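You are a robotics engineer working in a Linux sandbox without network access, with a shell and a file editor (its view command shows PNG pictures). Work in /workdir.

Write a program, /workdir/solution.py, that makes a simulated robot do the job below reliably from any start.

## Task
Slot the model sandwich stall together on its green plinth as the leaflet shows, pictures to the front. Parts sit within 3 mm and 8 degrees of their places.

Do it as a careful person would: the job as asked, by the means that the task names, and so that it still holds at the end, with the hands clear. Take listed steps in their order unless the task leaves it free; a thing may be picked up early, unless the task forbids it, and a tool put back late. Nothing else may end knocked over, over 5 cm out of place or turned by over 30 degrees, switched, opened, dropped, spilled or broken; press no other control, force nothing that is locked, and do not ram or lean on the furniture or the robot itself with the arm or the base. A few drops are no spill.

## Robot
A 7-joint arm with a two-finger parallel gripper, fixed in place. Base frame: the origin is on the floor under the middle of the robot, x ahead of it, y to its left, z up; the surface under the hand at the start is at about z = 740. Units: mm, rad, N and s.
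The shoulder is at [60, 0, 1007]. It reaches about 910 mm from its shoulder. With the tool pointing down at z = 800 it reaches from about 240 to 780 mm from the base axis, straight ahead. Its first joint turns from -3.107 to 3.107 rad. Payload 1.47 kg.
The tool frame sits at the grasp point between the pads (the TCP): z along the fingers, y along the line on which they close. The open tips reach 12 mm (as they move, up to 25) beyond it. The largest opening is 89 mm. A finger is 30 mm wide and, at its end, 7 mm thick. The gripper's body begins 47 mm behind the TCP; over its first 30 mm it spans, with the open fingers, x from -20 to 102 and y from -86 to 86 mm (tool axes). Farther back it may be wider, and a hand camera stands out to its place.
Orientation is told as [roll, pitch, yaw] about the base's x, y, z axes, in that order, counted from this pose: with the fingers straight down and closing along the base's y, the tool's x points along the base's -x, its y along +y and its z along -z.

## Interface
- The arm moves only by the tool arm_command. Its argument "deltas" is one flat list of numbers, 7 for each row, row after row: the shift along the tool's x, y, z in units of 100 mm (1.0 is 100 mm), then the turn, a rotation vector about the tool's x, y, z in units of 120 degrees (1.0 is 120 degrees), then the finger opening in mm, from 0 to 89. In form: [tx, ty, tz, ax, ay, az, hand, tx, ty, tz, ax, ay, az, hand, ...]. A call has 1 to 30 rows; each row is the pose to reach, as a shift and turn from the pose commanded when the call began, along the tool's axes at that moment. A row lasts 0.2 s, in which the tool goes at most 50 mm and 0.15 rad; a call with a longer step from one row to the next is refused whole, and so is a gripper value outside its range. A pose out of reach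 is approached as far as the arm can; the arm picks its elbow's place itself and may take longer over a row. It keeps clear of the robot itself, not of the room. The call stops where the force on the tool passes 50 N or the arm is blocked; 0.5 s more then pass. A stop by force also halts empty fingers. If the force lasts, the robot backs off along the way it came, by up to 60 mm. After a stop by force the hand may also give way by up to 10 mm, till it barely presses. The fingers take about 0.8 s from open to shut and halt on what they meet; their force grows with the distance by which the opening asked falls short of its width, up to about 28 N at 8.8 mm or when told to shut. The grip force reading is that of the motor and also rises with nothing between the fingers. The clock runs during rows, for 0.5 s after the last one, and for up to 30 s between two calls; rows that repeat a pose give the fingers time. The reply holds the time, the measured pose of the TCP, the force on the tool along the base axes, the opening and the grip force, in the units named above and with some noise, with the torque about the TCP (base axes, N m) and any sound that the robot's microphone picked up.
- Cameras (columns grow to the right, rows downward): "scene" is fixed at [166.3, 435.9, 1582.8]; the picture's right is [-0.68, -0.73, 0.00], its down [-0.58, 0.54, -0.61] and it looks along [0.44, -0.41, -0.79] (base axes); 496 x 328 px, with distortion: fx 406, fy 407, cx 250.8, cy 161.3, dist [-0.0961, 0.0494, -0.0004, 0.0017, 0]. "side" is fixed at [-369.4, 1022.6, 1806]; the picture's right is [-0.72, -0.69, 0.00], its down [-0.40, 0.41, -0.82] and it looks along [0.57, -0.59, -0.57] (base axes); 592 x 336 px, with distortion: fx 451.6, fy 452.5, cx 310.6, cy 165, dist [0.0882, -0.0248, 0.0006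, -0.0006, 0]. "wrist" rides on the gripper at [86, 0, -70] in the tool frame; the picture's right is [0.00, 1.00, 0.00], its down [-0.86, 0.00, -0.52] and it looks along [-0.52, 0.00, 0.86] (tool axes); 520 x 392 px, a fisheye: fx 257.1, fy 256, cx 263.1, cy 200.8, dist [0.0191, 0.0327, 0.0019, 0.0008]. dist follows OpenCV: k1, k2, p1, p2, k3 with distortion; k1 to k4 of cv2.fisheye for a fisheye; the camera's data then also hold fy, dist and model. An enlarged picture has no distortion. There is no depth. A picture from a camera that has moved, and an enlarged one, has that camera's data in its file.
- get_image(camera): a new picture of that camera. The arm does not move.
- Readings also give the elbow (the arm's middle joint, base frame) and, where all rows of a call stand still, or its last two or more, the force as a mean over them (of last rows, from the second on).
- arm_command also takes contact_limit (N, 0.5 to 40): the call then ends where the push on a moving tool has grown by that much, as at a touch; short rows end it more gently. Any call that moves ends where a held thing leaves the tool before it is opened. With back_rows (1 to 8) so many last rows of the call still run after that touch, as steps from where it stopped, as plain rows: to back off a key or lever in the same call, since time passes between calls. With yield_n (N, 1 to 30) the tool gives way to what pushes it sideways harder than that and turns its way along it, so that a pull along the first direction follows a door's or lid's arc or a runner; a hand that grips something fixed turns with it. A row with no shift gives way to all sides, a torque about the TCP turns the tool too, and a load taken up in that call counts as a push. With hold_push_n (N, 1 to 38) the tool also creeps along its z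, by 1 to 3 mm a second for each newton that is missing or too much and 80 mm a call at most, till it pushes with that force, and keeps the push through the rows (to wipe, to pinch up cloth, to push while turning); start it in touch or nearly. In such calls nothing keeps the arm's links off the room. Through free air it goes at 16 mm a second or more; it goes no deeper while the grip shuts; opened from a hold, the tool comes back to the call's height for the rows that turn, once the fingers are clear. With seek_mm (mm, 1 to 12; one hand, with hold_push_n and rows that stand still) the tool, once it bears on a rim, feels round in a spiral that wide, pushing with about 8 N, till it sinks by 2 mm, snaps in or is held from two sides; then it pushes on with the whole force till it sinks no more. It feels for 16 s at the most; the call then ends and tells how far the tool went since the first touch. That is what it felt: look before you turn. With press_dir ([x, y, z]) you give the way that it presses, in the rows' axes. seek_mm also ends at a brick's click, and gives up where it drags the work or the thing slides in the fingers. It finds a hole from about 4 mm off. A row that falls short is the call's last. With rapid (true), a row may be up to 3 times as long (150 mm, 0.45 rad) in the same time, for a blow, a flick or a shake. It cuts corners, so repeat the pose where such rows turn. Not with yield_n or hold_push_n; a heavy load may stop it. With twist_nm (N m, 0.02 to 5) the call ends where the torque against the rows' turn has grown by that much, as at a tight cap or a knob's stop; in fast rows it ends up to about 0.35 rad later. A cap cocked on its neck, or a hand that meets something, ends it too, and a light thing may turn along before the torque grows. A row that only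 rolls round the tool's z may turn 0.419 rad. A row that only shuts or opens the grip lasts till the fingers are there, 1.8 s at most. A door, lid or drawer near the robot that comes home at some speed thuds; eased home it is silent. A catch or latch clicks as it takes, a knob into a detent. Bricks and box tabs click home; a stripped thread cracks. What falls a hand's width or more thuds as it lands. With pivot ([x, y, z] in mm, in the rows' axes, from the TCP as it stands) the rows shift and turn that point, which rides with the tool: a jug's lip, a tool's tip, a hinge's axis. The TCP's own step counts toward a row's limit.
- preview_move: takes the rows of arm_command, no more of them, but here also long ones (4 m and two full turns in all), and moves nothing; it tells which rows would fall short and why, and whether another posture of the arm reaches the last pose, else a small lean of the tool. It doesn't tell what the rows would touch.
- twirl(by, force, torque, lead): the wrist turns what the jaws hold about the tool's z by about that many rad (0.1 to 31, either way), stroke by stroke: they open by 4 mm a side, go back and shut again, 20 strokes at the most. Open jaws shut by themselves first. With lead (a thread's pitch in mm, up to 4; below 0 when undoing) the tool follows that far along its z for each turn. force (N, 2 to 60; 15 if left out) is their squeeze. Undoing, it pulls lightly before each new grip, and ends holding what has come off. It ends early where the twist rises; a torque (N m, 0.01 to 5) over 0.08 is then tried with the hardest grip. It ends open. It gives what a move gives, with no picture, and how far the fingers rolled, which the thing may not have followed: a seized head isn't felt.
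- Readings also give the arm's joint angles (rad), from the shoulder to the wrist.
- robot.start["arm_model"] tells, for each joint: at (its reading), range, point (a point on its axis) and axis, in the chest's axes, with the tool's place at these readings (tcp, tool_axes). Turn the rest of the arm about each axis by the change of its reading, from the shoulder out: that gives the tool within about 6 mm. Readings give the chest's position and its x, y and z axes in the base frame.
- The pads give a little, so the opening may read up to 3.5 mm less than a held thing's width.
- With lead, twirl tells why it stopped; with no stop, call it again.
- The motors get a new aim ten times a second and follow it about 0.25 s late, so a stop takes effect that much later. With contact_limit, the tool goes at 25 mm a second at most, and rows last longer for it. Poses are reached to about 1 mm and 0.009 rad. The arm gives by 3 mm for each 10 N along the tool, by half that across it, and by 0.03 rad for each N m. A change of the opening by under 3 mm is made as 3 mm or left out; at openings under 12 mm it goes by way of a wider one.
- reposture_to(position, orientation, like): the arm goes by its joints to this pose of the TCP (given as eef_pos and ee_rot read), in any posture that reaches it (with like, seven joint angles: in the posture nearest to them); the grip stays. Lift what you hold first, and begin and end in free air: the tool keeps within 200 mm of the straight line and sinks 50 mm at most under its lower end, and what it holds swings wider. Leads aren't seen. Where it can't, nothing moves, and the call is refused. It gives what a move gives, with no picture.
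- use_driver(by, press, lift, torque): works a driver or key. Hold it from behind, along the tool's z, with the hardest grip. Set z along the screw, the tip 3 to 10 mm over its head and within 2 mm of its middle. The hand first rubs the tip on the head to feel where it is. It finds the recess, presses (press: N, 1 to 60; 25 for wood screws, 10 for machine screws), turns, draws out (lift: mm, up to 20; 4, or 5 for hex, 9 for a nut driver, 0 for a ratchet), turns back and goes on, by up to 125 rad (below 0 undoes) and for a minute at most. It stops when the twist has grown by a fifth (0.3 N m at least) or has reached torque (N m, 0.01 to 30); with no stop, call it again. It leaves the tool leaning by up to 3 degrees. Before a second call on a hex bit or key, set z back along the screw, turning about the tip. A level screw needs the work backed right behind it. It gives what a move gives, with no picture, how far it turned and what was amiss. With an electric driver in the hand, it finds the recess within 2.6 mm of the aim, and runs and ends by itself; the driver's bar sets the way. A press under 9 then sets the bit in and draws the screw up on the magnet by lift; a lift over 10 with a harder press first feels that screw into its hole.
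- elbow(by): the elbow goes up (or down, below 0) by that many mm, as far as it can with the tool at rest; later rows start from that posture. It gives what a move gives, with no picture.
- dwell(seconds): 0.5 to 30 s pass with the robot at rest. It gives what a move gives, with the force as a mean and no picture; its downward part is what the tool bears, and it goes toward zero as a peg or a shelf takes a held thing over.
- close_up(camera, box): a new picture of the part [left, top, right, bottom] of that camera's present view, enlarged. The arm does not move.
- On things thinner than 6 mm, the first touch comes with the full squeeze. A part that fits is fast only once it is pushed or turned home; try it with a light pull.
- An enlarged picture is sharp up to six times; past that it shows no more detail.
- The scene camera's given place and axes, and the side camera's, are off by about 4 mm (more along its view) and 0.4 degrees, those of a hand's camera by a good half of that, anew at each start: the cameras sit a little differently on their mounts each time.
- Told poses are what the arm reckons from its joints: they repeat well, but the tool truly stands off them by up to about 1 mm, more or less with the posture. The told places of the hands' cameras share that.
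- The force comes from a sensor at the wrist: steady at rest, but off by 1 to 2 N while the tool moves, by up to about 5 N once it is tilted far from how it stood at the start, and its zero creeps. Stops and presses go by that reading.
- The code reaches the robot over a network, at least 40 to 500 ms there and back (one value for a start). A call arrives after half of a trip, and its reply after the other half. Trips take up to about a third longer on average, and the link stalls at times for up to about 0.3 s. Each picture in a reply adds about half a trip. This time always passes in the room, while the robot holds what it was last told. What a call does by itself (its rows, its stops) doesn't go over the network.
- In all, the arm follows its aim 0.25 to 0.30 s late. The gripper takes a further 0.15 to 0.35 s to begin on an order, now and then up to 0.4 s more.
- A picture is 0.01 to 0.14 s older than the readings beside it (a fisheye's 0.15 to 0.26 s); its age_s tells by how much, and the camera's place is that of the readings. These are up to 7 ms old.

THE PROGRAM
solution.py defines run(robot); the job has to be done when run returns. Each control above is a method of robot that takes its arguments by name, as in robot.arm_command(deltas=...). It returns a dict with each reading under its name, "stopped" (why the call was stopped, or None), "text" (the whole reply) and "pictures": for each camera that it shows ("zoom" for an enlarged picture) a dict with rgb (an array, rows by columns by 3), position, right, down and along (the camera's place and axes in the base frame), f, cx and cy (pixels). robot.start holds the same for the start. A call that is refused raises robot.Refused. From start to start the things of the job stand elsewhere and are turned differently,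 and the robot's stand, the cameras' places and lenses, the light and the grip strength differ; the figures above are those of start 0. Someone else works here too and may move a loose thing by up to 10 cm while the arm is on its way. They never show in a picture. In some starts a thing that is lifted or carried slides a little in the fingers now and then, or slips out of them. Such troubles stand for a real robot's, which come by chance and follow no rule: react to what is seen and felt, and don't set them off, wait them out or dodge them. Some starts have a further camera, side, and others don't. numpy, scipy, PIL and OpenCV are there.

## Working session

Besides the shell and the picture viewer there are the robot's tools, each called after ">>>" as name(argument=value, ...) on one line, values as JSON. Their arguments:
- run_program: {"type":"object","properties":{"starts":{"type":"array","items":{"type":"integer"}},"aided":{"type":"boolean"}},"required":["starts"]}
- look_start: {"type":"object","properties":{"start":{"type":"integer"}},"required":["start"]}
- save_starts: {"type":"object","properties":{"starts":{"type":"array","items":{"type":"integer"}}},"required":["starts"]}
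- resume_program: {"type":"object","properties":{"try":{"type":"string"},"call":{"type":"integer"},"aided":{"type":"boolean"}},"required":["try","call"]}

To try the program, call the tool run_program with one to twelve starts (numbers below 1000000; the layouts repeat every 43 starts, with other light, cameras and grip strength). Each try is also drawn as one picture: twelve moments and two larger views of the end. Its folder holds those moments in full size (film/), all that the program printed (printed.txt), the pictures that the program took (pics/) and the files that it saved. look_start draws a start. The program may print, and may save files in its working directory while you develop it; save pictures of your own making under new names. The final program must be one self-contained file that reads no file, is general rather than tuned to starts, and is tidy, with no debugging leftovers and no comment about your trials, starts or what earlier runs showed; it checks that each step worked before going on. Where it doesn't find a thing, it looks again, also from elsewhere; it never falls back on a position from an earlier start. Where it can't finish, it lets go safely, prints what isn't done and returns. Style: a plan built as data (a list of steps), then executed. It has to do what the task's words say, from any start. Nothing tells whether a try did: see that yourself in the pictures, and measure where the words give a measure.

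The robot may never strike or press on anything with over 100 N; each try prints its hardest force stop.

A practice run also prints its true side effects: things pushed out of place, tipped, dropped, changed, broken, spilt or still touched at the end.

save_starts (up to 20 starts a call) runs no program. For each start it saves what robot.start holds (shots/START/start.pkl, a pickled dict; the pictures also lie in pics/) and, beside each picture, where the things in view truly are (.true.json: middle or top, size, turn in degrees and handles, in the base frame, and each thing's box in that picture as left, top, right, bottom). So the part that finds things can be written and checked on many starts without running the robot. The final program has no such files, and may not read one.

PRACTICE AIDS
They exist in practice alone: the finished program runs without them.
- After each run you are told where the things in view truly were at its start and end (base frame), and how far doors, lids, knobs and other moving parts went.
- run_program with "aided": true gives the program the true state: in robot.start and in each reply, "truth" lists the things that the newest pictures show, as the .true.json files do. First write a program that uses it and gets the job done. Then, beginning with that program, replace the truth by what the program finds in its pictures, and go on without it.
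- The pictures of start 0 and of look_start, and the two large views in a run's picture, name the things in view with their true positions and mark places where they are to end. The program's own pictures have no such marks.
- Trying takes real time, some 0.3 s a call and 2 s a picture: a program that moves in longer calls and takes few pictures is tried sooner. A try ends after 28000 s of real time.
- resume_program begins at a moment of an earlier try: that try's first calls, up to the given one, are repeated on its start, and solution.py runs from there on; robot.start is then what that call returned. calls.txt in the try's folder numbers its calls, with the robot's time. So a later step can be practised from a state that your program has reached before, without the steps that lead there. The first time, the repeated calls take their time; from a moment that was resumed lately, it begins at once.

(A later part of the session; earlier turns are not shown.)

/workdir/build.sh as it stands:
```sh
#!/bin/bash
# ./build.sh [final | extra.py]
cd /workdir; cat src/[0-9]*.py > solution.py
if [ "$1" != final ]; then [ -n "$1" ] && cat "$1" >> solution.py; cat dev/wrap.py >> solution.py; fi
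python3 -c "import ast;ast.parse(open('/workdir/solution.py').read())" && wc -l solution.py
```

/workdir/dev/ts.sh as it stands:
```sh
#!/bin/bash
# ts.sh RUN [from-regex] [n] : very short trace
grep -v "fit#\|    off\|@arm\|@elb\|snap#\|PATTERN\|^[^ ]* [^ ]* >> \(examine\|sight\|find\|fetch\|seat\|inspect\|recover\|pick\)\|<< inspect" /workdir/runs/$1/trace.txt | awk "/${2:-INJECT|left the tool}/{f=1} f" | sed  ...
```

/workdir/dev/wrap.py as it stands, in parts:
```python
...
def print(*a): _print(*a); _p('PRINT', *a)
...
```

>>> resume_program(try="040_start45", call=184, aided=true)

```text
start 45: the program ran to its end; ended at 550 s after 51 calls; force stops 0; side effects: none; picture: runs/041_start45/film.png
truly, at the start (base frame, mm): stall back wall middle [685.0, 265.0, 788.0], turned -90.0 degrees; stall side wall middle [600.0, 305.0, 791.0], turned -90.0 degrees; stall side wall middle [685.0, -175.0, 791.0], turned -90.0 degrees; dotted stall panel middle [600.0, -135.0, 770.0], turned -90.0 degrees; model chalkboard middle [515.0, -80.0, 771.0], turned -90.0 degrees; dark tree half middle [685.0, -100.0, 787.0], turned -90.0 degrees; stall counter middle [680.0, -10.0, 769.0], turned -90.0 degrees; striped stall roof middle [679.0, 117.0, 774.0], turned -90.0 degrees; stall sign middle [515.0, 265.0, 767.0], turned -90.0 degrees; pale tree half middle [600.0, 225.0, 780.0], turned -90.0 degrees; model table middle [515.0, -130.0, 764.0], turned -90.0 degrees; model parasol middle [515.0, -188.0, 783.0], turned -90.0 degrees; stall plinth middle [550.0, 65.0, 764.0], turned -90.0 degrees; stall parts board middle [595.0, 65.0, 756.0], turned -90.0 degrees
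truly, at the end (base frame, mm): stall back wall middle [595.0, 104.0, 804.0], turned -90.0 degrees; stall side wall middle [572.0, 151.0, 807.0], turned 180.0 degrees; stall side wall middle [572.0, 58.0, 807.0], turned 0.0 degrees; dotted stall panel middle [548.0, 104.0, 786.0], turned -90.0 degrees; model chalkboard middle [515.0, -80.0, 771.0], turned -90.0 degrees; dark tree half middle [685.0, -100.0, 787.0], turned -90.0 degrees; stall counter middle [549.0, 104.0, 807.0], turned -90.0 degrees; striped stall roof middle [568.0, 104.0, 848.0], turned -90.0 degrees; stall sign middle [515.0, 265.0, 767.0], turned -90.0 degrees; pale tree half middle [600.0, 225.0, 780.0], turned -90.0 degrees; model table middle [515.0, -130.0, 764.0], turned -90.0 degrees; model parasol middle [515.0, -188.0, 783.0], turned -90.0 degrees; stall plinth middle [550.0, 65.0, 764.0], turned -90.0 degrees; stall parts board middle [595.0, 65.0, 756.0], turned -90.0 degrees; stall leaflet middle [861.0, 67.0, 873.0], turned -93.0 degrees
resumed 040_start45 17
calls 51 time 549.6 pics 22 cpu 47
```

>>> resume_program(try="040_start57", call=108, aided=true)

```text
start 57: the program ran to its end; ended at 324 s after 29 calls; force stops 0; side effects: none; picture: runs/042_start57/film.png
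truly, at the start (base frame, mm): stall back wall middle [685.0, 315.0, 788.0], turned -90.0 degrees; stall side wall middle [600.0, 355.0, 791.0], turned -90.0 degrees; stall side wall middle [685.0, -125.0, 791.0], turned -90.0 degrees; dotted stall panel middle [600.0, -85.0, 770.0], turned -90.0 degrees; model chalkboard middle [515.0, -30.0, 771.0], turned -90.0 degrees; dark tree half middle [685.0, -50.0, 787.0], turned -90.0 degrees; stall counter middle [680.0, 40.0, 769.0], turned -90.0 degrees; striped stall roof middle [679.0, 167.0, 774.0], turned -90.0 degrees; stall sign middle [515.0, 315.0, 767.0], turned -90.0 degrees; pale tree half middle [600.0, 275.0, 780.0], turned -90.0 degrees; model table middle [515.0, -80.0, 764.0], turned -90.0 degrees; model parasol middle [515.0, -138.0, 783.0], turned -90.0 degrees; stall plinth middle [550.0, 115.0, 764.0], turned -90.0 degrees; stall parts board middle [595.0, 115.0, 756.0], turned -90.0 degrees; stall leaflet middle [851.0, 96.0, 873.0], turned -90.0 degrees
truly, at the end (base frame, mm): stall back wall middle [596.0, 155.0, 804.0], turned -90.0 degrees; stall side wall middle [573.0, 202.0, 807.0], turned -180.0 degrees; stall side wall middle [573.0, 109.0, 807.0], turned 0.0 degrees; dotted stall panel middle [549.0, 155.0, 786.0], turned -90.0 degrees; model chalkboard middle [515.0, -30.0, 771.0], turned -90.0 degrees; dark tree half middle [685.0, -50.0, 787.0], turned -90.0 degrees; stall counter middle [680.0, 40.0, 769.0], turned -90.0 degrees; striped stall roof middle [679.0, 167.0, 774.0], turned -90.0 degrees; stall sign middle [515.0, 315.0, 767.0], turned -90.0 degrees; pale tree half middle [600.0, 275.0, 780.0], turned -90.0 degrees; model table middle [515.0, -80.0, 764.0], turned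 -90.0 degrees; model parasol middle [515.0, -138.0, 783.0], turned -90.0 degrees; stall plinth middle [551.0, 115.0, 764.0], turned -90.0 degrees; stall parts board middle [595.0, 115.0, 756.0], turned -90.0 degrees; stall leaflet middle [851.0, 96.0, 873.0], turned -90.0 degrees
resumed 040_start57 11
calls 29 time 324.0 pics 14 cpu 10
```

>>> resume_program(try="040_start59", call=142, aided=true)

```text
start 59: the program ran to its end; ended at 432 s after 57 calls; force stops 0; side effects: none; picture: runs/043_start59/film.png
truly, at the start (base frame, mm): stall back wall middle [685.0, 215.0, 788.0], turned -90.0 degrees; stall side wall middle [600.0, 255.0, 791.0], turned -90.0 degrees; stall side wall middle [685.0, -225.0, 791.0], turned -90.0 degrees; dotted stall panel middle [600.0, -185.0, 770.0], turned -90.0 degrees; model chalkboard middle [515.0, -130.0, 771.0], turned -90.0 degrees; dark tree half middle [685.0, -150.0, 787.0], turned -90.0 degrees; stall counter middle [680.0, -60.0, 769.0], turned -90.0 degrees; striped stall roof middle [679.0, 67.0, 774.0], turned -90.0 degrees; stall sign middle [515.0, 215.0, 767.0], turned -90.0 degrees; pale tree half middle [600.0, 175.0, 780.0], turned -90.0 degrees; model table middle [515.0, -180.0, 764.0], turned -90.0 degrees; model parasol middle [515.0, -238.0, 783.0], turned -90.0 degrees; yellow napkin middle [680.0, 491.0, 763.0], its own corners [[633.0, 505.0, 740.0], [603.0, 456.0, 792.0], [780.0, 469.0, 768.0], [721.0, 455.0, 740.0]], 20% lying open
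truly, at the end (base frame, mm): stall back wall middle [595.0, 55.0, 804.0], turned -90.0 degrees; stall side wall middle [572.0, 102.0, 807.0], turned -180.0 degrees; stall side wall middle [572.0, 9.0, 807.0], turned 0.0 degrees; dotted stall panel middle [548.0, 55.0, 786.0], turned -90.0 degrees; model chalkboard middle [515.0, -130.0, 771.0], turned -90.0 degrees; dark tree half middle [685.0, -150.0, 787.0], turned -90.0 degrees; stall counter middle [548.0, 55.0, 807.0], turned -90.0 degrees; striped stall roof middle [567.0, 55.0, 848.0], turned -90.0 degrees; stall sign middle [515.0, 215.0, 767.0], turned -90.0 degrees; pale tree half middle [600.0, 175.0, 780.0], turned -90.0 degrees; model table middle [515.0, -180.0, 764.0], turned -90.0 degrees; model parasol middle [515.0, -238.0, 783.0], turned -90.0 degrees; stall plinth middle [550.0, 15.0, 764.0], turned -90.0 degrees; stall parts board middle [595.0, 15.0, 756.0], turned -90.0 degrees; stall leaflet middle [857.0, -32.0, 873.0], turned -92.0 degrees
resumed 040_start59 16
calls 57 time 431.6 pics 28 cpu 27
```

```bash
cd /workdir && for r in 041_start45 042_start57 043_start59; do echo == $r; W=170 dev/ts.sh $r resumed 28; done
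```

```text
== 041_start45
[2 390] PRINT resumed 040_start45 17
[12 443] << fetch (([ -58., -29., -29., -166., -0., 69.]), 1.5, F) cpu 26.7
[12 443] >> put_down roof
[16 459] TRUTH roof* true[362. 117. 811.] y60.0 t69 err[-1.4 -2.5 -0.3]
[17 459] TRUTH roof* true[362. 117. 811.] y60.0 t69 err[-1.7 -2.2 -0.7]
[18 463] let go: off [ 0.11 0.01 0.01 0.35 -3.02 0.05]
[25 479] << examine (([361.54, 118.04, 739.74]), (0.91), ([342.49, 88.08, 746.52])) cpu 5.9
[26 479] << find (([342.49, 88.08, 746.52]), 9, []) cpu 6.0
[36 507] << fetch (([-0., 0., 30., 0., -0., 0.]), 13, F) cpu 0.8
[39 520] TRUTH roof* true[522. 104. 869.] y-91.0 t1 err[0.4 0.1 0.5]
[40 520] TRUTH roof* true[522. 104. 869.] y-91.0 t1 err[0. 0.2 0.5]
[42 528] let go: off [ 0.12 1.03 0.11 -0.01 -0.07 0.06]
[44 533] << seat (True, ('left wall', 'right wall'), (-40, 17.5, 74), ([0., 0., 0.])) cpu 2.5
[44 533] >> check roof
[51 550] PRINT calls 51 time 549.6 pics 22 cpu 47
== 042_start57
[2 260] PRINT resumed 040_start57 11
[14 293] << fetch (([-0., 0., 49., 0., -0., 0.]), 3, F) cpu 3.6
[16 296] TRUTH dotted panel* true[539. 156. 812.] y-90.0 t0 err[-0.4 -0.1 -2. ]
[17 296] TRUTH dotted panel* true[539. 156. 812.] y-90.0 t0 err[-0.3 -0.4 -2.3]
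[20 303] let go: off [-0.19 -0.24 0.26 0.14 -0.03 0.13]
[22 308] << seat (True, ('plinth',), (-40, -2, 0), ([0., 0., 0.])) cpu 1.1
[22 308] >> check dotted panel
[29 324] PRINT calls 29 time 324.0 pics 14 cpu 10
== 043_start59
[2 307] PRINT resumed 040_start59 16
[6 316] >> straighten right wall
[6 316] << straighten False cpu 1.4
[12 334] << fetch (([-0., 0., 30., 0., -0., 0.]), 13, F) cpu 2.2
[14 337] TRUTH roof* true[523. 53. 869.] y-89.0 t0 err[-0.4 0.8 -0.9]
[15 337] TRUTH roof* true[523. 53. 869.] y-89.0 t0 err[-0.7 0.7 -0.9]
[15 337] << seat (False, ('left wall', 'right wall'), (-40, 17.5, 74), ([0., 0., 0.])) cpu 1.6
[17 341] TRUTH roof* true[522. 54. 869.] y-90.0 t0 err[-0.8 0.5 -0.9]
[18 341] TRUTH roof* true[522. 54. 869.] y-90.0 t0 err[-0.3 0.5 -0.8]
[18 341] << seat (False, ('left wall', 'right wall'), (-40, 17.5, 74), ([0., 0., 0.])) cpu 1.7
[20 346] TRUTH roof* true[522. 53. 870.] y-89.0 t0 err[-0.5 1. -0.9]
[21 346] TRUTH roof* true[522. 53. 870.] y-89.0 t0 err[-0.9 1. -0.8]
[21 346] << seat (False, ('left wall', 'right wall'), (-40, 17.5, 74), ([0., 0., 0.])) cpu 1.7
[21 346] >> put_down roof
[24 352] TRUTH roof* true[360. 65. 758.] y-90.0 t9 err[-0.8 0.4 -0.1]
[25 352] TRUTH roof* true[360. 65. 758.] y-90.0 t9 err[-0.7 0.6 -0.4]
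[26 356] let go: off [ 0.01 -0.03 0.14 -0.26 -0.1 -0.39]
[32 368] << examine (([359.51, 65.94, 739.05]), 0.87, ([359.78, 65.76, 746. ])) cpu 5.9
[33 368] << find (([359.78, 65.76, 746. ]), 9, []) cpu 6.0
[43 398] << fetch (([-0., 0., 30., 0., -0., 0.]), 13, F) cpu 1.0
[45 402] TRUTH roof* true[523. 56. 865.] y-90.0 t0 err[-1.1 0. 3.3]
[46 402] TRUTH roof* true[522. 56. 865.] y-90.0 t0 err[-0.4 0.4 3.6]
[48 410] let go: off [ 0.34 0.28 0.25 -0.21 -0.02 -0.08]
[50 414] << seat (True, ('left wall', 'right wall'), (-40, 17.5, 74), ([0., 0., 0.])) cpu 1.9
[50 414] >> check roof
[57 432] PRINT calls 57 time 431.6 pics 28 cpu 27
```

```bash
cd /workdir && (cat dev/drop.py; echo "_DROP.update(p=0.3,left=4,seed=11)") > /tmp/dd.py; ./build.sh /tmp/dd.py; cp -r src /tmp/src_bak_1310; python3 -c "print([l+129 for l in (7,9,12,19,22,26,28,29,36,37,38,42)])"
```

```text
2316 solution.py
[136, 138, 141, 148, 151, 155, 157, 158, 165, 166, 167, 171]
```

>>> run_program(starts=[136,138,141,148,151,155,157,158,165,166,167,171], aided=true)

```text
start 136: the program ran to its end; ended at 1521 s after 525 calls; force stops 0; side effects: none; picture: runs/044_start136/film.png
truly, at the start (base frame, mm): stall back wall middle [685.0, 315.0, 788.0], turned -90.0 degrees; stall side wall middle [600.0, 355.0, 791.0], turned -90.0 degrees; stall side wall middle [685.0, -125.0, 791.0], turned -90.0 degrees; dotted stall panel middle [600.0, -85.0, 770.0], turned -90.0 degrees; model chalkboard middle [515.0, -30.0, 771.0], turned -90.0 degrees; dark tree half middle [685.0, -50.0, 787.0], turned -90.0 degrees; stall counter middle [680.0, 40.0, 769.0], turned -90.0 degrees; striped stall roof middle [679.0, 167.0, 774.0], turned -90.0 degrees; stall sign middle [515.0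, 315.0, 767.0], turned -90.0 degrees; pale tree half middle [600.0, 275.0, 780.0], turned -90.0 degrees; model table middle [608.0, -264.0, 758.0], turned -137.0 degrees; model parasol middle [455.0, -285.0, 772.0], turned -4.0 degrees; stall plinth middle [550.0, 115.0, 764.0], turned -90.0 degrees; stall parts board middle [595.0, 115.0, 756.0], turned -90.0 degrees; blue napkin middle [594.0, -357.0, 764.0], its own corners [[649.0, -301.0, 779.0], [585.0, -311.0, 753.0], [542.0, -460.0, 773.0], [672.0, -385.0, 754.0]], 25% lying open
truly, at the end (base frame, mm): stall back wall middle [594.0, 155.0, 804.0], turned -90.0 degrees; stall side wall middle [570.0, 202.0, 807.0], turned -180.0 degrees; stall side wall middle [570.0, 109.0, 807.0], turned 0.0 degrees; dotted stall panel middle [547.0, 155.0, 786.0], turned -90.0 degrees; model chalkboard middle [507.0, 193.0, 787.0], turned -90.0 degrees; dark tree half middle [577.0, 49.0, 803.0], turned -90.0 degrees; stall counter middle [546.0, 155.0, 807.0], turned -90.0 degrees; striped stall roof middle [565.0, 155.0, 848.0], turned -90.0 degrees; stall sign middle [566.0, 155.0, 870.0], turned -90.0 degrees; pale tree half middle [577.0, 49.0, 808.0], turned 0.0 degrees; model table middle [518.0, 57.0, 780.0], turned 38.0 degrees; model parasol middle [518.0, 57.0, 817.0], turned -33.0 degrees; stall plinth middle [549.0, 115.0, 764.0], turned -90.0 degrees; stall parts board middle [595.0, 115.0, 756.0], turned -90.0 degrees; stall leaflet middle [847.0, 95.0, 873.0], turned -92.0 degrees
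Trouble: the arm stopped on its way (stopped in row 11: the held thing left the tool; the commanded pose is now the measured one).
Trouble: the arm stopped on its way (dropped for practice).
Trouble: the arm stopped on its way (dropped for practice).
Trouble: the arm stopped on its way (dropped for practice).
The stall is complete.
calls 525 time 1521.0 pics 159 cpu 378

start 138: the program did not end by itself; ended at 1005 s after 358 calls; force stops 0; side effects: none; picture: runs/044_start138/film.png
truly, at the start (base frame, mm): stall back wall middle [735.0, 265.0, 788.0], turned -90.0 degrees; stall side wall middle [650.0, 305.0, 791.0], turned -90.0 degrees; stall side wall middle [735.0, -175.0, 791.0], turned -90.0 degrees; dotted stall panel middle [650.0, -135.0, 770.0], turned -90.0 degrees; model chalkboard middle [565.0, -80.0, 771.0], turned -90.0 degrees; dark tree half middle [735.0, -100.0, 787.0], turned -90.0 degrees; stall counter middle [730.0, -10.0, 769.0], turned -90.0 degrees; striped stall roof middle [729.0, 117.0, 774.0], turned -90.0 degrees; stall sign middle [565.0, 265.0, 767.0], turned -90.0 degrees; pale tree half middle [650.0, 225.0, 780.0], turned -90.0 degrees; model table middle [664.0, -299.0, 758.0], turned -14.0 degrees; model parasol middle [518.0, -213.0, 765.0], turned -32.0 degrees; blue napkin middle [644.0, -407.0, 764.0], its own corners [[699.0, -351.0, 779.0], [635.0, -361.0, 753.0], [592.0, -510.0, 773.0], [722.0, -435.0, 754.0]], 25% lying open
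truly, at the end (base frame, mm): stall back wall middle [645.0, 105.0, 804.0], turned -90.0 degrees; stall side wall middle [621.0, 152.0, 807.0], turned 180.0 degrees; stall side wall middle [622.0, 59.0, 807.0], turned 0.0 degrees; dotted stall panel middle [650.0, -135.0, 792.0], turned 13.0 degrees; model chalkboard middle [565.0, -80.0, 771.0], turned -90.0 degrees; dark tree half middle [735.0, -100.0, 787.0], turned -90.0 degrees; stall counter middle [730.0, -10.0, 769.0], turned -90.0 degrees; striped stall roof middle [729.0, 117.0, 774.0], turned -90.0 degrees; stall sign middle [565.0, 265.0, 767.0], turned -90.0 degrees; pale tree half middle [650.0, 225.0, 780.0], turned -90.0 degrees; model table middle [664.0, -299.0, 758.0], turned -14.0 degrees; model parasol middle [518.0, -213.0, 765.0], turned -33.0 degrees; blue napkin middle [644.0, -407.0, 764.0], its own corners [[699.0, -351.0, 779.0], [635.0, -361.0, 753.0], [592.0, -510.0, 773.0], [722.0, -435.0, 754.0]], 25% lying open
Trouble: the arm stopped on its way (dropped for practice).
Trouble: the arm stopped on its way (dropped for practice).
Trouble: the dotted panel does not go in.

start 141: the program ran to its end; ended at 1675 s after 1002 calls; force stops 0; side effects: none; picture: runs/044_start141/film.png
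truly, at the start (base frame, mm): stall back wall middle [735.0, 315.0, 788.0], turned -90.0 degrees; stall side wall middle [650.0, 355.0, 791.0], turned -90.0 degrees; stall side wall middle [735.0, -125.0, 791.0], turned -90.0 degrees; dotted stall panel middle [650.0, -85.0, 770.0], turned -90.0 degrees; model chalkboard middle [565.0, -30.0, 771.0], turned -90.0 degrees; dark tree half middle [735.0, -50.0, 787.0], turned -90.0 degrees; stall counter middle [730.0, 40.0, 769.0], turned -90.0 degrees; striped stall roof middle [729.0, 167.0, 774.0], turned -90.0 degrees; stall sign middle [565.0, 315.0, 767.0], turned -90.0 degrees; pale tree half middle [650.0, 275.0, 780.0], turned -90.0 degrees; model table middle [595.0, -237.0, 758.0], turned 166.0 degrees; model parasol middle [685.0, -234.0, 772.0], turned 161.0 degrees; stall plinth middle [600.0, 115.0, 764.0], turned -90.0 degrees; stall parts board middle [645.0, 115.0, 756.0], turned -90.0 degrees
truly, at the end (base frame, mm): stall back wall middle [653.0, 155.0, 804.0], turned -91.0 degrees; stall side wall middle [631.0, 202.0, 807.0], turned 179.0 degrees; stall side wall middle [629.0, 109.0, 807.0], turned -1.0 degrees; dotted stall panel middle [606.0, 156.0, 786.0], turned -91.0 degrees; model chalkboard middle [570.0, -28.0, 771.0], turned -91.0 degrees; dark tree half middle [636.0, 49.0, 803.0], turned -91.0 degrees; stall counter middle [607.0, 156.0, 807.0], turned -91.0 degrees; striped stall roof middle [625.0, 156.0, 848.0], turned -91.0 degrees; stall sign middle [626.0, 156.0, 870.0], turned -91.0 degrees; pale tree half middle [562.0, 315.0, 792.0], turned -90.0 degrees; model table middle [595.0, -237.0, 758.0], turned 166.0 degrees; model parasol middle [685.0, -234.0, 772.0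], turned 161.0 degrees; stall plinth middle [607.0, 116.0, 764.0], turned -91.0 degrees; stall parts board middle [653.0, 116.0, 756.0], turned -91.0 degrees; stall leaflet middle [890.0, 94.0, 873.0], turned -90.0 degrees
Trouble: the arm stopped on its way (dropped for practice).
Trouble: the arm stopped on its way (dropped for practice).
Trouble: the pale tree does not go in.
Trouble: the pale tree does not go in.
Trouble: the pale tree does not go in.
Trouble: the pale tree does not go in.
Trouble: the pale tree does not go in.
Trouble: the pale tree does not go in.
Trouble: the pale tree does not go in.
Trouble: the pale tree does not go in.
Trouble: the pale tree does not go in.
Not fitted: pale tree, table, parasol, chalkboard.
calls 1002 time 1674.8 pics 161 cpu 197

start 148: the program ran to its end; ended at 1125 s after 437 calls; force stops 0; side effects: none; picture: runs/044_start148/film.png
truly, at the start (base frame, mm): stall back wall middle [735.0, 265.0, 788.0], turned -90.0 degrees; stall side wall middle [650.0, 305.0, 791.0], turned -90.0 degrees; stall side wall middle [735.0, -175.0, 791.0], turned -90.0 degrees; dotted stall panel middle [650.0, -135.0, 770.0], turned -90.0 degrees; model chalkboard middle [565.0, -80.0, 771.0], turned -90.0 degrees; dark tree half middle [735.0, -100.0, 787.0], turned -90.0 degrees; stall counter middle [730.0, -10.0, 769.0], turned -90.0 degrees; striped stall roof middle [729.0, 117.0, 774.0], turned -90.0 degrees; stall sign middle [565.0, 265.0, 767.0], turned -90.0 degrees; pale tree half middle [650.0, 225.0, 780.0], turned -90.0 degrees; model table middle [432.0, -177.0, 758.0], turned -95.0 degrees; model parasol middle [580.0, -212.0, 765.0], turned -153.0 degrees
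truly, at the end (base frame, mm): stall back wall middle [646.0, 102.0, 804.0], turned -90.0 degrees; stall side wall middle [623.0, 149.0, 807.0], turned -180.0 degrees; stall side wall middle [623.0, 56.0, 807.0], turned 0.0 degrees; dotted stall panel middle [599.0, 103.0, 786.0], turned -90.0 degrees; model chalkboard middle [559.0, 140.0, 787.0], turned -90.0 degrees; dark tree half middle [629.0, -4.0, 803.0], turned -90.0 degrees; stall counter middle [599.0, 102.0, 807.0], turned -90.0 degrees; striped stall roof middle [619.0, 102.0, 848.0], turned -90.0 degrees; stall sign middle [619.0, 102.0, 870.0], turned -90.0 degrees; pale tree half middle [629.0, -4.0, 808.0], turned 0.0 degrees; model table middle [570.0, 4.0, 780.0], turned -112.0 degrees; model parasol middle [570.0, 4.0, 817.0], turned -105.0 degrees; stall plinth middle [601.0, 62.0, 764.0], turned -90.0 degrees; stall parts board middle [645.0, 65.0, 756.0], turned -90.0 degrees; stall leaflet middle [906.0, 85.0, 873.0], turned -93.0 degrees
Trouble: the arm stopped on its way (dropped for practice).
Trouble: the arm stopped on its way (stopped in row 7: the held thing left the tool; the commanded pose is now the measured one).
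Trouble: the arm stopped on its way (dropped for practice).
Trouble: the arm stopped on its way (dropped for practice).
Trouble: the arm stopped on its way (dropped for practice).
The stall is complete.
calls 437 time 1124.9 pics 142 cpu 285

start 151: the program ran to its end; ended at 1471 s after 405 calls; force stops 0; side effects: none; picture: runs/044_start151/film.png
truly, at the start (base frame, mm): stall back wall middle [735.0, 315.0, 788.0], turned -90.0 degrees; stall side wall middle [650.0, 355.0, 791.0], turned -90.0 degrees; stall side wall middle [735.0, -125.0, 791.0], turned -90.0 degrees; dotted stall panel middle [650.0, -85.0, 770.0], turned -90.0 degrees; model chalkboard middle [565.0, -30.0, 771.0], turned -90.0 degrees; dark tree half middle [735.0, -50.0, 787.0], turned -90.0 degrees; stall counter middle [730.0, 40.0, 769.0], turned -90.0 degrees; striped stall roof middle [729.0, 167.0, 774.0], turned -90.0 degrees; stall sign middle [565.0, 315.0, 767.0], turned -90.0 degrees; pale tree half middle [650.0, 275.0, 780.0], turned -90.0 degrees; model table middle [447.0, -20.0, 758.0], turned 85.0 degrees; model parasol middle [565.0, -138.0, 783.0], turned -90.0 degrees; stall plinth middle [600.0, 115.0, 764.0], turned -90.0 degrees; stall parts board middle [645.0, 115.0, 756.0], turned -90.0 degrees
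truly, at the end (base frame, mm): stall back wall middle [645.0, 155.0, 804.0], turned -91.0 degrees; stall side wall middle [622.0, 201.0, 807.0], turned 179.0 degrees; stall side wall middle [621.0, 108.0, 807.0], turned -1.0 degrees; dotted stall panel middle [650.0, -85.0, 792.0], turned 88.0 degrees; model chalkboard middle [565.0, -30.0, 771.0], turned -90.0 degrees; dark tree half middle [735.0, -50.0, 787.0], turned -90.0 degrees; stall counter middle [730.0, 40.0, 769.0], turned -90.0 degrees; striped stall roof middle [729.0, 167.0, 774.0], turned -90.0 degrees; stall sign middle [565.0, 315.0, 767.0], turned -90.0 degrees; pale tree half middle [650.0, 275.0, 780.0], turned -90.0 degrees; model table middle [447.0, -20.0, 758.0], turned 85.0 degrees; model parasol middle [565.0, -138.0, 783.0], turned -90.0 degrees; stall plinth middle [599.0, 115.0, 764.0], turned -91.0 degrees; stall parts board middle [645.0, 115.0, 756.0], turned -90.0 degrees; stall leaflet middle [906.0, 81.0, 873.0], turned -86.0 degrees
Trouble: the arm stopped on its way (stopped in row 8: the held thing left the tool; the commanded pose is now the measured one).
Trouble: the arm stopped on its way (dropped for practice).
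Trouble: the dotted panel was not found.
Not fitted: dotted panel, counter, roof, sign, dark tree, pale tree, table, parasol, chalkboard.
calls 405 time 1471.0 pics 147 cpu 508

start 155: the program ran to its end; ended at 1165 s after 490 calls; force stops 0; side effects: none; picture: runs/044_start155/film.png
truly, at the start (base frame, mm): stall back wall middle [685.0, 315.0, 788.0], turned -90.0 degrees; stall side wall middle [600.0, 355.0, 791.0], turned -90.0 degrees; stall side wall middle [685.0, -125.0, 791.0], turned -90.0 degrees; dotted stall panel middle [600.0, -85.0, 770.0], turned -90.0 degrees; model chalkboard middle [515.0, -30.0, 771.0], turned -90.0 degrees; dark tree half middle [685.0, -50.0, 787.0], turned -90.0 degrees; stall counter middle [680.0, 40.0, 769.0], turned -90.0 degrees; striped stall roof middle [679.0, 167.0, 774.0], turned -90.0 degrees; stall sign middle [515.0, 315.0, 767.0], turned -90.0 degrees; pale tree half middle [600.0, 275.0, 780.0], turned -90.0 degrees; model table middle [369.0, 46.0, 753.0], turned -12.0 degrees; model parasol middle [509.0, -173.0, 765.0], turned -54.0 degrees; stall plinth middle [550.0, 115.0, 764.0], turned -90.0 degrees; stall parts board middle [595.0, 115.0, 756.0], turned -90.0 degrees; blue napkin middle [594.0, -357.0, 764.0], its own corners [[649.0, -301.0, 779.0], [585.0, -311.0, 753.0], [542.0, -460.0, 773.0], [672.0, -385.0, 754.0]], 25% lying open
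truly, at the end (base frame, mm): stall back wall middle [595.0, 156.0, 804.0], turned -90.0 degrees; stall side wall middle [572.0, 202.0, 807.0], turned -180.0 degrees; stall side wall middle [571.0, 109.0, 807.0], turned 0.0 degrees; dotted stall panel middle [548.0, 156.0, 786.0], turned -90.0 degrees; model chalkboard middle [508.0, 194.0, 787.0], turned -90.0 degrees; dark tree half middle [578.0, 50.0, 803.0], turned -90.0 degrees; stall counter middle [548.0, 155.0, 807.0], turned -91.0 degrees; striped stall roof middle [568.0, 155.0, 848.0], turned -90.0 degrees; stall sign middle [568.0, 155.0, 870.0], turned -91.0 degrees; pale tree half middle [578.0, 50.0, 808.0], turned 0.0 degrees; model table middle [518.0, 58.0, 780.0], turned 125.0 degrees; model parasol middle [519.0, 58.0, 818.0], turned -123.0 degrees; stall plinth middle [550.0, 116.0, 764.0], turned -90.0 degrees; stall parts board middle [595.0, 115.0, 756.0], turned -90.0 degrees; stall leaflet middle [859.0, 102.0, 873.0], turned -87.0 degrees
Trouble: the arm stopped on its way (dropped for practice).
Trouble: the arm stopped on its way (dropped for practice).
Trouble: the arm stopped on its way (dropped for practice).
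Trouble: the arm stopped on its way (stopped in row 26: the held thing left the tool; the commanded pose is now the measured one).
Trouble: the fingers did not get hold of the sign.
Trouble: the arm stopped on its way (stopped in row 28: the held thing left the tool; the commanded pose is now the measured one).
Trouble: the arm stopped on its way (dropped for practice).
The stall is complete.
calls 490 time 1165.3 pics 147 cpu 275

start 157: the program ran to its end; ended at 1372 s after 541 calls; force stops 0; side effects: none; picture: runs/044_start157/film.png
truly, at the start (base frame, mm): stall back wall middle [685.0, 365.0, 788.0], turned -90.0 degrees; stall side wall middle [600.0, 405.0, 791.0], turned -90.0 degrees; stall side wall middle [685.0, -75.0, 791.0], turned -90.0 degrees; dotted stall panel middle [600.0, -35.0, 770.0], turned -90.0 degrees; model chalkboard middle [515.0, 20.0, 771.0], turned -90.0 degrees; dark tree half middle [685.0, 0.0, 787.0], turned -90.0 degrees; stall counter middle [680.0, 90.0, 769.0], turned -90.0 degrees; striped stall roof middle [679.0, 217.0, 774.0], turned -90.0 degrees; stall sign middle [515.0, 365.0, 767.0], turned -90.0 degrees; pale tree half middle [600.0, 325.0, 780.0], turned -90.0 degrees; model table middle [559.0, -200.0, 758.0], turned 2.0 degrees; model parasol middle [533.0, -247.0, 772.0], turned 100.0 degrees
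truly, at the end (base frame, mm): stall back wall middle [595.0, 204.0, 804.0], turned -90.0 degrees; stall side wall middle [572.0, 251.0, 807.0], turned 180.0 degrees; stall side wall middle [572.0, 158.0, 807.0], turned -1.0 degrees; dotted stall panel middle [549.0, 204.0, 786.0], turned -90.0 degrees; model chalkboard middle [508.0, 243.0, 787.0], turned -91.0 degrees; dark tree half middle [577.0, 98.0, 803.0], turned -90.0 degrees; stall counter middle [549.0, 205.0, 807.0], turned -90.0 degrees; striped stall roof middle [567.0, 205.0, 848.0], turned -91.0 degrees; stall sign middle [568.0, 205.0, 870.0], turned -91.0 degrees; pale tree half middle [577.0, 98.0, 808.0], turned -1.0 degrees; model table middle [519.0, 106.0, 780.0], turned -158.0 degrees; model parasol middle [519.0, 106.0, 817.0], turned -142.0 degrees; stall plinth middle [550.0, 165.0, 764.0], turned -90.0 degrees; stall parts board middle [595.0, 165.0, 756.0], turned -90.0 degrees; stall leaflet middle [841.0, 114.0, 873.0], turned -89.0 degrees
Trouble: the arm stopped on its way (dropped for practice).
Trouble: the arm stopped on its way (dropped for practice).
Trouble: the arm stopped on its way (dropped for practice).
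Trouble: the arm stopped on its way (dropped for practice).
The stall is complete.
calls 541 time 1372.2 pics 163 cpu 326

start 158: the program ran to its end; ended at 1937 s after 1072 calls; force stops 0; side effects: none; picture: runs/044_start158/film.png
truly, at the start (base frame, mm): stall back wall middle [735.0, 415.0, 788.0], turned -90.0 degrees; stall side wall middle [650.0, 455.0, 791.0], turned -90.0 degrees; stall side wall middle [735.0, -25.0, 791.0], turned -90.0 degrees; dotted stall panel middle [650.0, 15.0, 770.0], turned -90.0 degrees; model chalkboard middle [565.0, 70.0, 771.0], turned -90.0 degrees; dark tree half middle [735.0, 50.0, 787.0], turned -90.0 degrees; stall counter middle [730.0, 140.0, 769.0], turned -90.0 degrees; striped stall roof middle [729.0, 267.0, 774.0], turned -90.0 degrees; stall sign middle [565.0, 415.0, 767.0], turned -90.0 degrees; pale tree half middle [650.0, 375.0, 780.0], turned -90.0 degrees; model table middle [445.0, 23.0, 758.0], turned 115.0 degrees; model parasol middle [565.0, -38.0, 783.0], turned -90.0 degrees; stall plinth middle [600.0, 215.0, 764.0], turned -90.0 degrees
truly, at the end (base frame, mm): stall back wall middle [645.0, 255.0, 804.0], turned -90.0 degrees; stall side wall middle [622.0, 301.0, 807.0], turned 180.0 degrees; stall side wall middle [622.0, 208.0, 807.0], turned 0.0 degrees; dotted stall panel middle [598.0, 255.0, 786.0], turned -90.0 degrees; model chalkboard middle [565.0, 70.0, 771.0], turned -90.0 degrees; dark tree half middle [735.0, -14.0, 786.0], turned 90.0 degrees; stall counter middle [599.0, 254.0, 807.0], turned -90.0 degrees; striped stall roof middle [618.0, 256.0, 848.0], turned -90.0 degrees; stall sign middle [619.0, 255.0, 870.0], turned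 -90.0 degrees; pale tree half middle [650.0, 375.0, 780.0], turned -90.0 degrees; model table middle [445.0, 23.0, 758.0], turned 115.0 degrees; model parasol middle [567.0, -39.0, 782.0], turned -90.0 degrees; stall plinth middle [600.0, 215.0, 764.0], turned -90.0 degrees; stall parts board middle [645.0, 215.0, 756.0], turned -90.0 degrees; stall leaflet middle [890.0, 220.0, 873.0], turned -90.0 degrees
Trouble: the arm stopped on its way (dropped for practice).
Trouble: the arm stopped on its way (dropped for practice).
Trouble: the arm stopped on its way (dropped for practice).
Trouble: the dark tree does not go in.
Trouble: the dark tree does not go in.
Trouble: the dark tree does not go in.
Trouble: the dark tree does not go in.
Trouble: the dark tree does not go in.
Trouble: the dark tree does not go in.
Trouble: the dark tree does not go in.
Trouble: the dark tree does not go in.
Trouble: the dark tree does not go in.
Not fitted: dark tree, pale tree, table, parasol, chalkboard.
calls 1072 time 1937.2 pics 140 cpu 190

start 165: the program ran to its end; ended at 1323 s after 509 calls; force stops 0; side effects: none; picture: runs/044_start165/film.png
truly, at the start (base frame, mm): stall back wall middle [735.0, 215.0, 788.0], turned -90.0 degrees; stall side wall middle [650.0, 255.0, 791.0], turned -90.0 degrees; stall side wall middle [735.0, -225.0, 791.0], turned -90.0 degrees; dotted stall panel middle [650.0, -185.0, 770.0], turned -90.0 degrees; model chalkboard middle [565.0, -130.0, 771.0], turned -90.0 degrees; dark tree half middle [735.0, -150.0, 787.0], turned -90.0 degrees; stall counter middle [730.0, -60.0, 769.0], turned -90.0 degrees; striped stall roof middle [729.0, 67.0, 774.0], turned -90.0 degrees; stall sign middle [565.0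, 215.0, 767.0], turned -90.0 degrees; pale tree half middle [650.0, 175.0, 780.0], turned -90.0 degrees; model table middle [443.0, -203.0, 758.0], turned -70.0 degrees; model parasol middle [772.0, -262.0, 765.0], turned -114.0 degrees
truly, at the end (base frame, mm): stall back wall middle [646.0, 54.0, 804.0], turned -90.0 degrees; stall side wall middle [622.0, 101.0, 807.0], turned -180.0 degrees; stall side wall middle [622.0, 8.0, 807.0], turned 0.0 degrees; dotted stall panel middle [599.0, 54.0, 786.0], turned -90.0 degrees; model chalkboard middle [558.0, 92.0, 787.0], turned -90.0 degrees; dark tree half middle [629.0, -52.0, 803.0], turned -90.0 degrees; stall counter middle [599.0, 55.0, 807.0], turned -90.0 degrees; striped stall roof middle [618.0, 55.0, 848.0], turned -90.0 degrees; stall sign middle [618.0, 55.0, 870.0], turned -90.0 degrees; pale tree half middle [628.0, -52.0, 808.0], turned 0.0 degrees; model table middle [570.0, -44.0, 780.0], turned 20.0 degrees; model parasol middle [570.0, -43.0, 818.0], turned -141.0 degrees; stall plinth middle [601.0, 15.0, 764.0], turned -90.0 degrees; stall parts board middle [645.0, 15.0, 756.0], turned -90.0 degrees; stall leaflet middle [904.0, -2.0, 873.0], turned -88.0 degrees
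Trouble: the arm stopped on its way (dropped for practice).
Trouble: the arm stopped on its way (dropped for practice).
Trouble: the arm stopped on its way (stopped in row 4: the held thing left the tool; the commanded pose is now the measured one).
Trouble: the sign has slipped out.
Trouble: the arm stopped on its way (stopped in row 25: the held thing left the tool; the commanded pose is now the measured one).
Trouble: the arm stopped on its way (dropped for practice).
The stall is complete.
calls 509 time 1323.2 pics 164 cpu 396

start 166: the program ran to its end; ended at 1375 s after 481 calls; force stops 0; side effects: none; picture: runs/044_start166/film.png
truly, at the start (base frame, mm): stall back wall middle [735.0, 265.0, 788.0], turned -90.0 degrees; stall side wall middle [650.0, 305.0, 791.0], turned -90.0 degrees; stall side wall middle [735.0, -175.0, 791.0], turned -90.0 degrees; dotted stall panel middle [650.0, -135.0, 770.0], turned -90.0 degrees; model chalkboard middle [565.0, -80.0, 771.0], turned -90.0 degrees; dark tree half middle [735.0, -100.0, 787.0], turned -90.0 degrees; stall counter middle [730.0, -10.0, 769.0], turned -90.0 degrees; striped stall roof middle [729.0, 117.0, 774.0], turned -90.0 degrees; stall sign middle [565.0, 265.0, 767.0], turned -90.0 degrees; pale tree half middle [650.0, 225.0, 780.0], turned -90.0 degrees; model table middle [441.0, -79.0, 758.0], turned -126.0 degrees; model parasol middle [627.0, -344.0, 772.0], turned -127.0 degrees; stall plinth middle [600.0, 65.0, 764.0], turned -90.0 degrees; stall parts board middle [645.0, 65.0, 756.0], turned -90.0 degrees
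truly, at the end (base frame, mm): stall back wall middle [645.0, 105.0, 804.0], turned -90.0 degrees; stall side wall middle [622.0, 151.0, 807.0], turned 180.0 degrees; stall side wall middle [622.0, 59.0, 807.0], turned 0.0 degrees; dotted stall panel middle [598.0, 105.0, 786.0], turned -90.0 degrees; model chalkboard middle [558.0, 143.0, 787.0], turned -90.0 degrees; dark tree half middle [628.0, -1.0, 803.0], turned -90.0 degrees; stall counter middle [598.0, 106.0, 807.0], turned -90.0 degrees; striped stall roof middle [618.0, 105.0, 848.0], turned -90.0 degrees; stall sign middle [619.0, 105.0, 870.0], turned -90.0 degrees; pale tree half middle [629.0, -1.0, 808.0], turned 0.0 degrees; model table middle [569.0, 7.0, 780.0], turned -112.0 degrees; model parasol middle [568.0, 6.0, 817.0], turned 147.0 degrees; stall plinth middle [600.0, 65.0, 764.0], turned -90.0 degrees; stall parts board middle [645.0, 65.0, 756.0], turned -90.0 degrees; stall leaflet middle [907.0, 106.0, 873.0], turned -92.0 degrees
Trouble: the arm stopped on its way (dropped for practice).
Trouble: the arm stopped on its way (dropped for practice).
Trouble: the arm stopped on its way (dropped for practice).
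Trouble: the arm stopped on its way (dropped for practice).
The stall is complete.
calls 481 time 1375.2 pics 149 cpu 340

start 167: the program ran to its end; ended at 786 s after 278 calls; force stops 0; side effects: none; picture: runs/044_start167/film.png
truly, at the start (base frame, mm): stall back wall middle [685.0, 365.0, 788.0], turned -90.0 degrees; stall side wall middle [600.0, 405.0, 791.0], turned -90.0 degrees; stall side wall middle [685.0, -75.0, 791.0], turned -90.0 degrees; dotted stall panel middle [600.0, -35.0, 770.0], turned -90.0 degrees; model chalkboard middle [515.0, 20.0, 771.0], turned -90.0 degrees; dark tree half middle [685.0, 0.0, 787.0], turned -90.0 degrees; stall counter middle [680.0, 90.0, 769.0], turned -90.0 degrees; striped stall roof middle [679.0, 217.0, 774.0], turned -90.0 degrees; stall sign middle [515.0, 365.0, 767.0], turned -90.0 degrees; pale tree half middle [600.0, 325.0, 780.0], turned -90.0 degrees; model table middle [384.0, -46.0, 758.0], turned -138.0 degrees; model parasol middle [515.0, -88.0, 783.0], turned -90.0 degrees; stall plinth middle [550.0, 165.0, 764.0], turned -90.0 degrees; stall parts board middle [595.0, 165.0, 756.0], turned -90.0 degrees; stall leaflet middle [854.0, 169.0, 873.0], turned -86.0 degrees; blue napkin middle [594.0, -307.0, 764.0], its own corners [[649.0, -251.0, 779.0], [585.0, -261.0, 753.0], [542.0, -410.0, 773.0], [672.0, -335.0, 754.0]], 25% lying open
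truly, at the end (base frame, mm): stall back wall middle [595.0, 205.0, 804.0], turned -90.0 degrees; stall side wall middle [572.0, 252.0, 807.0], turned 180.0 degrees; stall side wall middle [572.0, 156.0, 807.0], turned 0.0 degrees; dotted stall panel middle [548.0, 205.0, 786.0], turned -90.0 degrees; model chalkboard middle [515.0, 20.0, 771.0], turned -90.0 degrees; dark tree half middle [685.0, 0.0, 787.0], turned -90.0 degrees; stall counter middle [574.0, 187.0, 807.0], turned -75.0 degrees; striped stall roof middle [679.0, 217.0, 774.0], turned -90.0 degrees; stall sign middle [515.0, 365.0, 767.0], turned -90.0 degrees; pale tree half middle [600.0, 325.0, 780.0], turned -90.0 degrees; model table middle [384.0, -46.0, 758.0], turned -138.0 degrees; model parasol middle [515.0, -88.0, 783.0], turned -90.0 degrees; stall plinth middle [550.0, 165.0, 764.0], turned -90.0 degrees; stall parts board middle [595.0, 165.0, 756.0], turned -90.0 degrees; stall leaflet middle [854.0, 169.0, 873.0], turned -86.0 degrees
Trouble: the arm stopped on its way (dropped for practice).
Trouble: the arm stopped on its way (dropped for practice).
Trouble: the arm stopped on its way (dropped for practice).
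Trouble: the arm stopped on its way (dropped for practice).
Trouble: there is no way to hold the counter.
Not fitted: counter, roof, sign, dark tree, pale tree, table, parasol, chalkboard.
calls 278 time 785.9 pics 87 cpu 239

start 171: the program ran to its end; ended at 890 s after 320 calls; force stops 0; side effects: none; picture: runs/044_start171/film.png
truly, at the start (base frame, mm): stall back wall middle [735.0, 215.0, 788.0], turned -90.0 degrees; stall side wall middle [650.0, 255.0, 791.0], turned -90.0 degrees; stall side wall middle [735.0, -225.0, 791.0], turned -90.0 degrees; dotted stall panel middle [650.0, -185.0, 770.0], turned -90.0 degrees; model chalkboard middle [565.0, -130.0, 771.0], turned -90.0 degrees; dark tree half middle [735.0, -150.0, 787.0], turned -90.0 degrees; stall counter middle [730.0, -60.0, 769.0], turned -90.0 degrees; striped stall roof middle [729.0, 67.0, 774.0], turned -90.0 degrees; stall sign middle [565.0, 215.0, 767.0], turned -90.0 degrees; pale tree half middle [650.0, 175.0, 780.0], turned -90.0 degrees; model table middle [430.0, -209.0, 758.0], turned 39.0 degrees; model parasol middle [536.0, -440.0, 772.0], turned 29.0 degrees
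truly, at the end (base frame, mm): stall back wall middle [647.0, 53.0, 804.0], turned -90.0 degrees; stall side wall middle [621.0, 100.0, 807.0], turned 180.0 degrees; stall side wall middle [622.0, 4.0, 807.0], turned 0.0 degrees; dotted stall panel middle [598.0, 53.0, 786.0], turned -90.0 degrees; model chalkboard middle [565.0, -130.0, 771.0], turned -90.0 degrees; dark tree half middle [735.0, -150.0, 787.0], turned -90.0 degrees; stall counter middle [626.0, 21.0, 813.0], turned -90.0 degrees; striped stall roof middle [729.0, 67.0, 774.0], turned -90.0 degrees; stall sign middle [565.0, 215.0, 767.0], turned -90.0 degrees; pale tree half middle [650.0, 175.0, 780.0], turned -90.0 degrees; model table middle [430.0, -209.0, 758.0], turned 39.0 degrees; model parasol middle [536.0, -440.0, 772.0], turned 29.0 degrees; stall plinth middle [600.0, 14.0, 764.0], turned -90.0 degrees; stall parts board middle [645.0, 15.0, 756.0], turned -90.0 degrees; stall leaflet middle [902.0, 83.0, 873.0], turned -93.0 degrees
Trouble: the arm stopped on its way (dropped for practice).
Trouble: the arm stopped on its way (dropped for practice).
Trouble: the arm stopped on its way (dropped for practice).
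Trouble: the arm stopped on its way (dropped for practice).
Trouble: there is no way to hold the counter.
Not fitted: counter, roof, sign, dark tree, pale tree, table, parasol, chalkboard.
calls 320 time 890.4 pics 96 cpu 339
```

```bash
cd /workdir; ls runs/044_start138; tail -5 runs/044_start138/printed.txt; tail -5 runs/044_start138/calls.txt; W=170 dev/ts.sh 044_start138 "INJECT" 200 | tail -70; tail -12 runs/044_start138/trace.txt | cut -c1-220
```

```text
calls.txt
film
film.png
pics
printed.txt
solution.py
trace.txt
Trouble: the arm stopped on its way (dropped for practice).
Trouble: the arm stopped on its way (dropped for practice).
Trouble: the dotted panel does not go in.
354 990.1 s close_up
355 995.6 s arm_command
356 996.0 s close_up
357 1004.3 s arm_command
358 1004.8 s close_up
[70 211] INJECT DROP wait left wall [617.5 164.79 831.86]
[71 213] PRINT Trouble: the arm stopped on its way (dropped for practice).
[75 221] TRUTH left wall* true[617. 165. 817.] y180.0 t1 err[-0.2 -0.3 14.9]
[76 221] TRUTH left wall* true[618. 165. 817.] y180.0 t1 err[-0.9 -0.5 14.2]
[79 230] let go: off [ 0. -0.3 0.16 0.2 0.03 0. ]
[81 236] << seat (True, ('plinth',), (-86.5, 21.5, 0), ([0., 0., 0.])) cpu 1.1
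[81 236] >> check left wall
[93 265] << fetch (([ 0., -0., 80., 0., -0., 180.]), 3, F) cpu 2.4
[96 279] TRUTH right wall* true[617. 46. 832.] y0.0 t0 err[ 0.1 -0.6 -0.5]
[97 279] TRUTH right wall* true[617. 46. 832.] y0.0 t0 err[-0.4 -0.7 -0.3]
[99 286] let go: off [ 0.52 -0.02 0.26 0.22 0.05 0.06]
[101 292] << seat (True, ('plinth',), (6.5, 21.5, 0), ([0., 0., 0.])) cpu 4.1
[101 292] >> check right wall
[109 312] << fetch (([-0., 0., 45., 0., -0., 0.]), 3, F) cpu 2.3
[111 320] INJECT DROP travel dotted panel [613.76 50.69 892.45]
[112 323] PRINT Trouble: the arm stopped on its way (dropped for practice).
[120 346] << examine (([597.76, 104.75, 771.31]), 0.45, ([598.11, 103.74, 782.03])) cpu 15.4
[127 381] << examine (([602.32, 6.29, 772.81]), (0.99), ([603.3 , 5.73, 772.91])) cpu 5.8
[128 381] << find (([603.3 , 5.73, 772.91]), 90, [(([ 491., -154.]), 36), (([ 646., -384.]), 70), (([ 609., -369.]), 31)]) cpu 29.0
[141 424] << fetch (([ 43., 32., 16., 36., 105., 105.]), 32, T) cpu 6.3
[144 440] TRUTH dotted panel* true[ 639. -125. 821.] y89.0 t78 err[ 1. -0.2 0.3]
[145 440] TRUTH dotted panel* true[ 639. -125. 821.] y89.0 t78 err[ 0.8 -0. -0.3]
[148 447] TRUTH dotted panel* true[ 649. -123. 806.] y86.0 t78 err[ 0.7 -0.7 -0.7]
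[149 447] TRUTH dotted panel* true[ 649. -123. 806.] y86.0 t78 err[ 0.6 -0.6 -0.5]
[180 498] TRUTH dotted panel* true[ 646. -123. 806.] y66.0 t78 err[ 3.4 -1.1 -0.5]
[181 498] TRUTH dotted panel* true[ 646. -123. 806.] y66.0 t78 err[ 3.5 -1.1 -0.5]
[203 535] TRUTH dotted panel* true[ 647. -124. 806.] y69.0 t78 err[ 3.8 -0.3 -0.6]
[204 535] TRUTH dotted panel* true[ 647. -124. 806.] y69.0 t78 err[ 3.9 -0.5 -0.7]
[233 584] PRINT Trouble: the dotted panel does not go in.
[235 588] >> put_down dotted panel
[238 626] TRUTH dotted panel* true[408. -37. 787.] y30.0 t90 err[ 2.2 1. -4.1]
[239 626] TRUTH dotted panel* true[408. -37. 787.] y30.0 t90 err[ 2. 1.2 -4.1]
[240 631] let go: off [-4.38 -5.37 0. -0.44 -0.16 -6.19]
[246 646] << examine (([407.83, -36.29, 739.31]), (0.97), ([411.95, -35.25, 740.84])) cpu 4.4
[247 646] << find (([411.95, -35.25, 740.84]), 90, [(([ 491., -154.]), 36), (([ 646., -384.]), 70), (([ 609., -369.]), 31)]) cpu 4.6
[259 690] << fetch (([ 46., 32., 16., -85., 35., -35.]), 32, T) cpu 7.3
[262 702] TRUTH dotted panel* true[ 641. -124. 821.] y90.0 t78 err[ 0.3 -0.1 -0.4]
[263 702] TRUTH dotted panel* true[ 641. -124. 821.] y90.0 t78 err[ 0.7 0.3 -0.1]
[267 709] TRUTH dotted panel* true[ 650. -125. 806.] y84.0 t78 err[1.2 0.5 2.6]
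[268 709] TRUTH dotted panel* true[ 650. -125. 806.] y84.0 t78 err[0.8 0.3 1.9]
[300 762] TRUTH dotted panel* true[ 646. -124. 806.] y64.0 t78 err[ 4.5 -0.3 -1.4]
[301 762] TRUTH dotted panel* true[ 646. -124. 806.] y64.0 t78 err[ 4.7 -0.6 -1. ]
[306 773] let go: off [-1.64 -0.85 -0.17 0.13 0.16 0.44]
[308 779] << seat (True, ('board',), (200, 5, 0), ([ 0., -78., 0.])) cpu 5.1
[317 813] << examine (([ 650.54, -123.97, 755.38]), (0.57), ([ 649.9 , -135.75, 800.94])) cpu 17.5
[327 861] << examine (([ 634.54, -383.97, 740.88]), (0.35), ([ 685.07, -403.75, 768.95])) cpu 16.5
[334 903] << examine (([ 678.54, -379.97, 740.88]), (0.31), ([ 681.45, -389.51, 774.53])) cpu 12.3
[342 938] << examine (([ 634.54, -167.97, 756.88]), (0.44), ([ 649.82, -135.85, 791.55])) cpu 9.5
[349 967] << examine (([ 630.54, -115.97, 756.88]), (0.41), ([ 649.53, -135.83, 791.4 ])) cpu 9.8
[349 967] << examine (([834.54, -3.97, 740.88]), 0.0, ([ 650.54, -123.97, 795.2 ])) cpu 0.1
[356 996]     fit# credence 0.27 [ 640.83 -386.96  741.2 ] 90
[356 996]   fit#371 v[88, 89] q=0.29 dotted panel:[ 1.21  1.45  0.46  2.47 -2.16 -0.42]
[356 996]     fit# credence 0.26 [ 632.35 -381.54  742.33] 92
[356 996]   fit#372 v[88, 89] q=0.26 dotted panel:[-0.25  0.86 -1.75 -1.95  0.46 -0.19]
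[356 996]     fit# credence 0.23 [ 616.49 -423.74  741.74] 88
[356 996]   fit#373 v[88, 89] q=0.32 dotted panel:[-2.16 -0.16  1.46  2.45 -1.06  1.71]
[356 996]     fit# credence 0.18 [ 614.53 -422.63  740.72] 92
[356 996]   fit#374 v[88, 89] q=0.25 dotted panel:[-0.98  0.23 -3.29 -0.65 -0.91 -1.32]
[356 996]     fit# credence 0.25 [ 606.06 -422.83  741.11] 89
[356 996]   fit#375 v[88, 89] q=0.28 dotted panel:[ 1.35 -0.93 -1.49  1.49  1.44 -1.51]
[356 996]     fit# credence 0.12 [ 611.6  -422.22  739.94] 92
[357 1004] @arm 23 [ 628.9 -391.8  903.5] [ -0.4 -12.3  44.9] F [ 0.5  0.4 -0.4] g 43.9 0.0 j3 -0.489  
```

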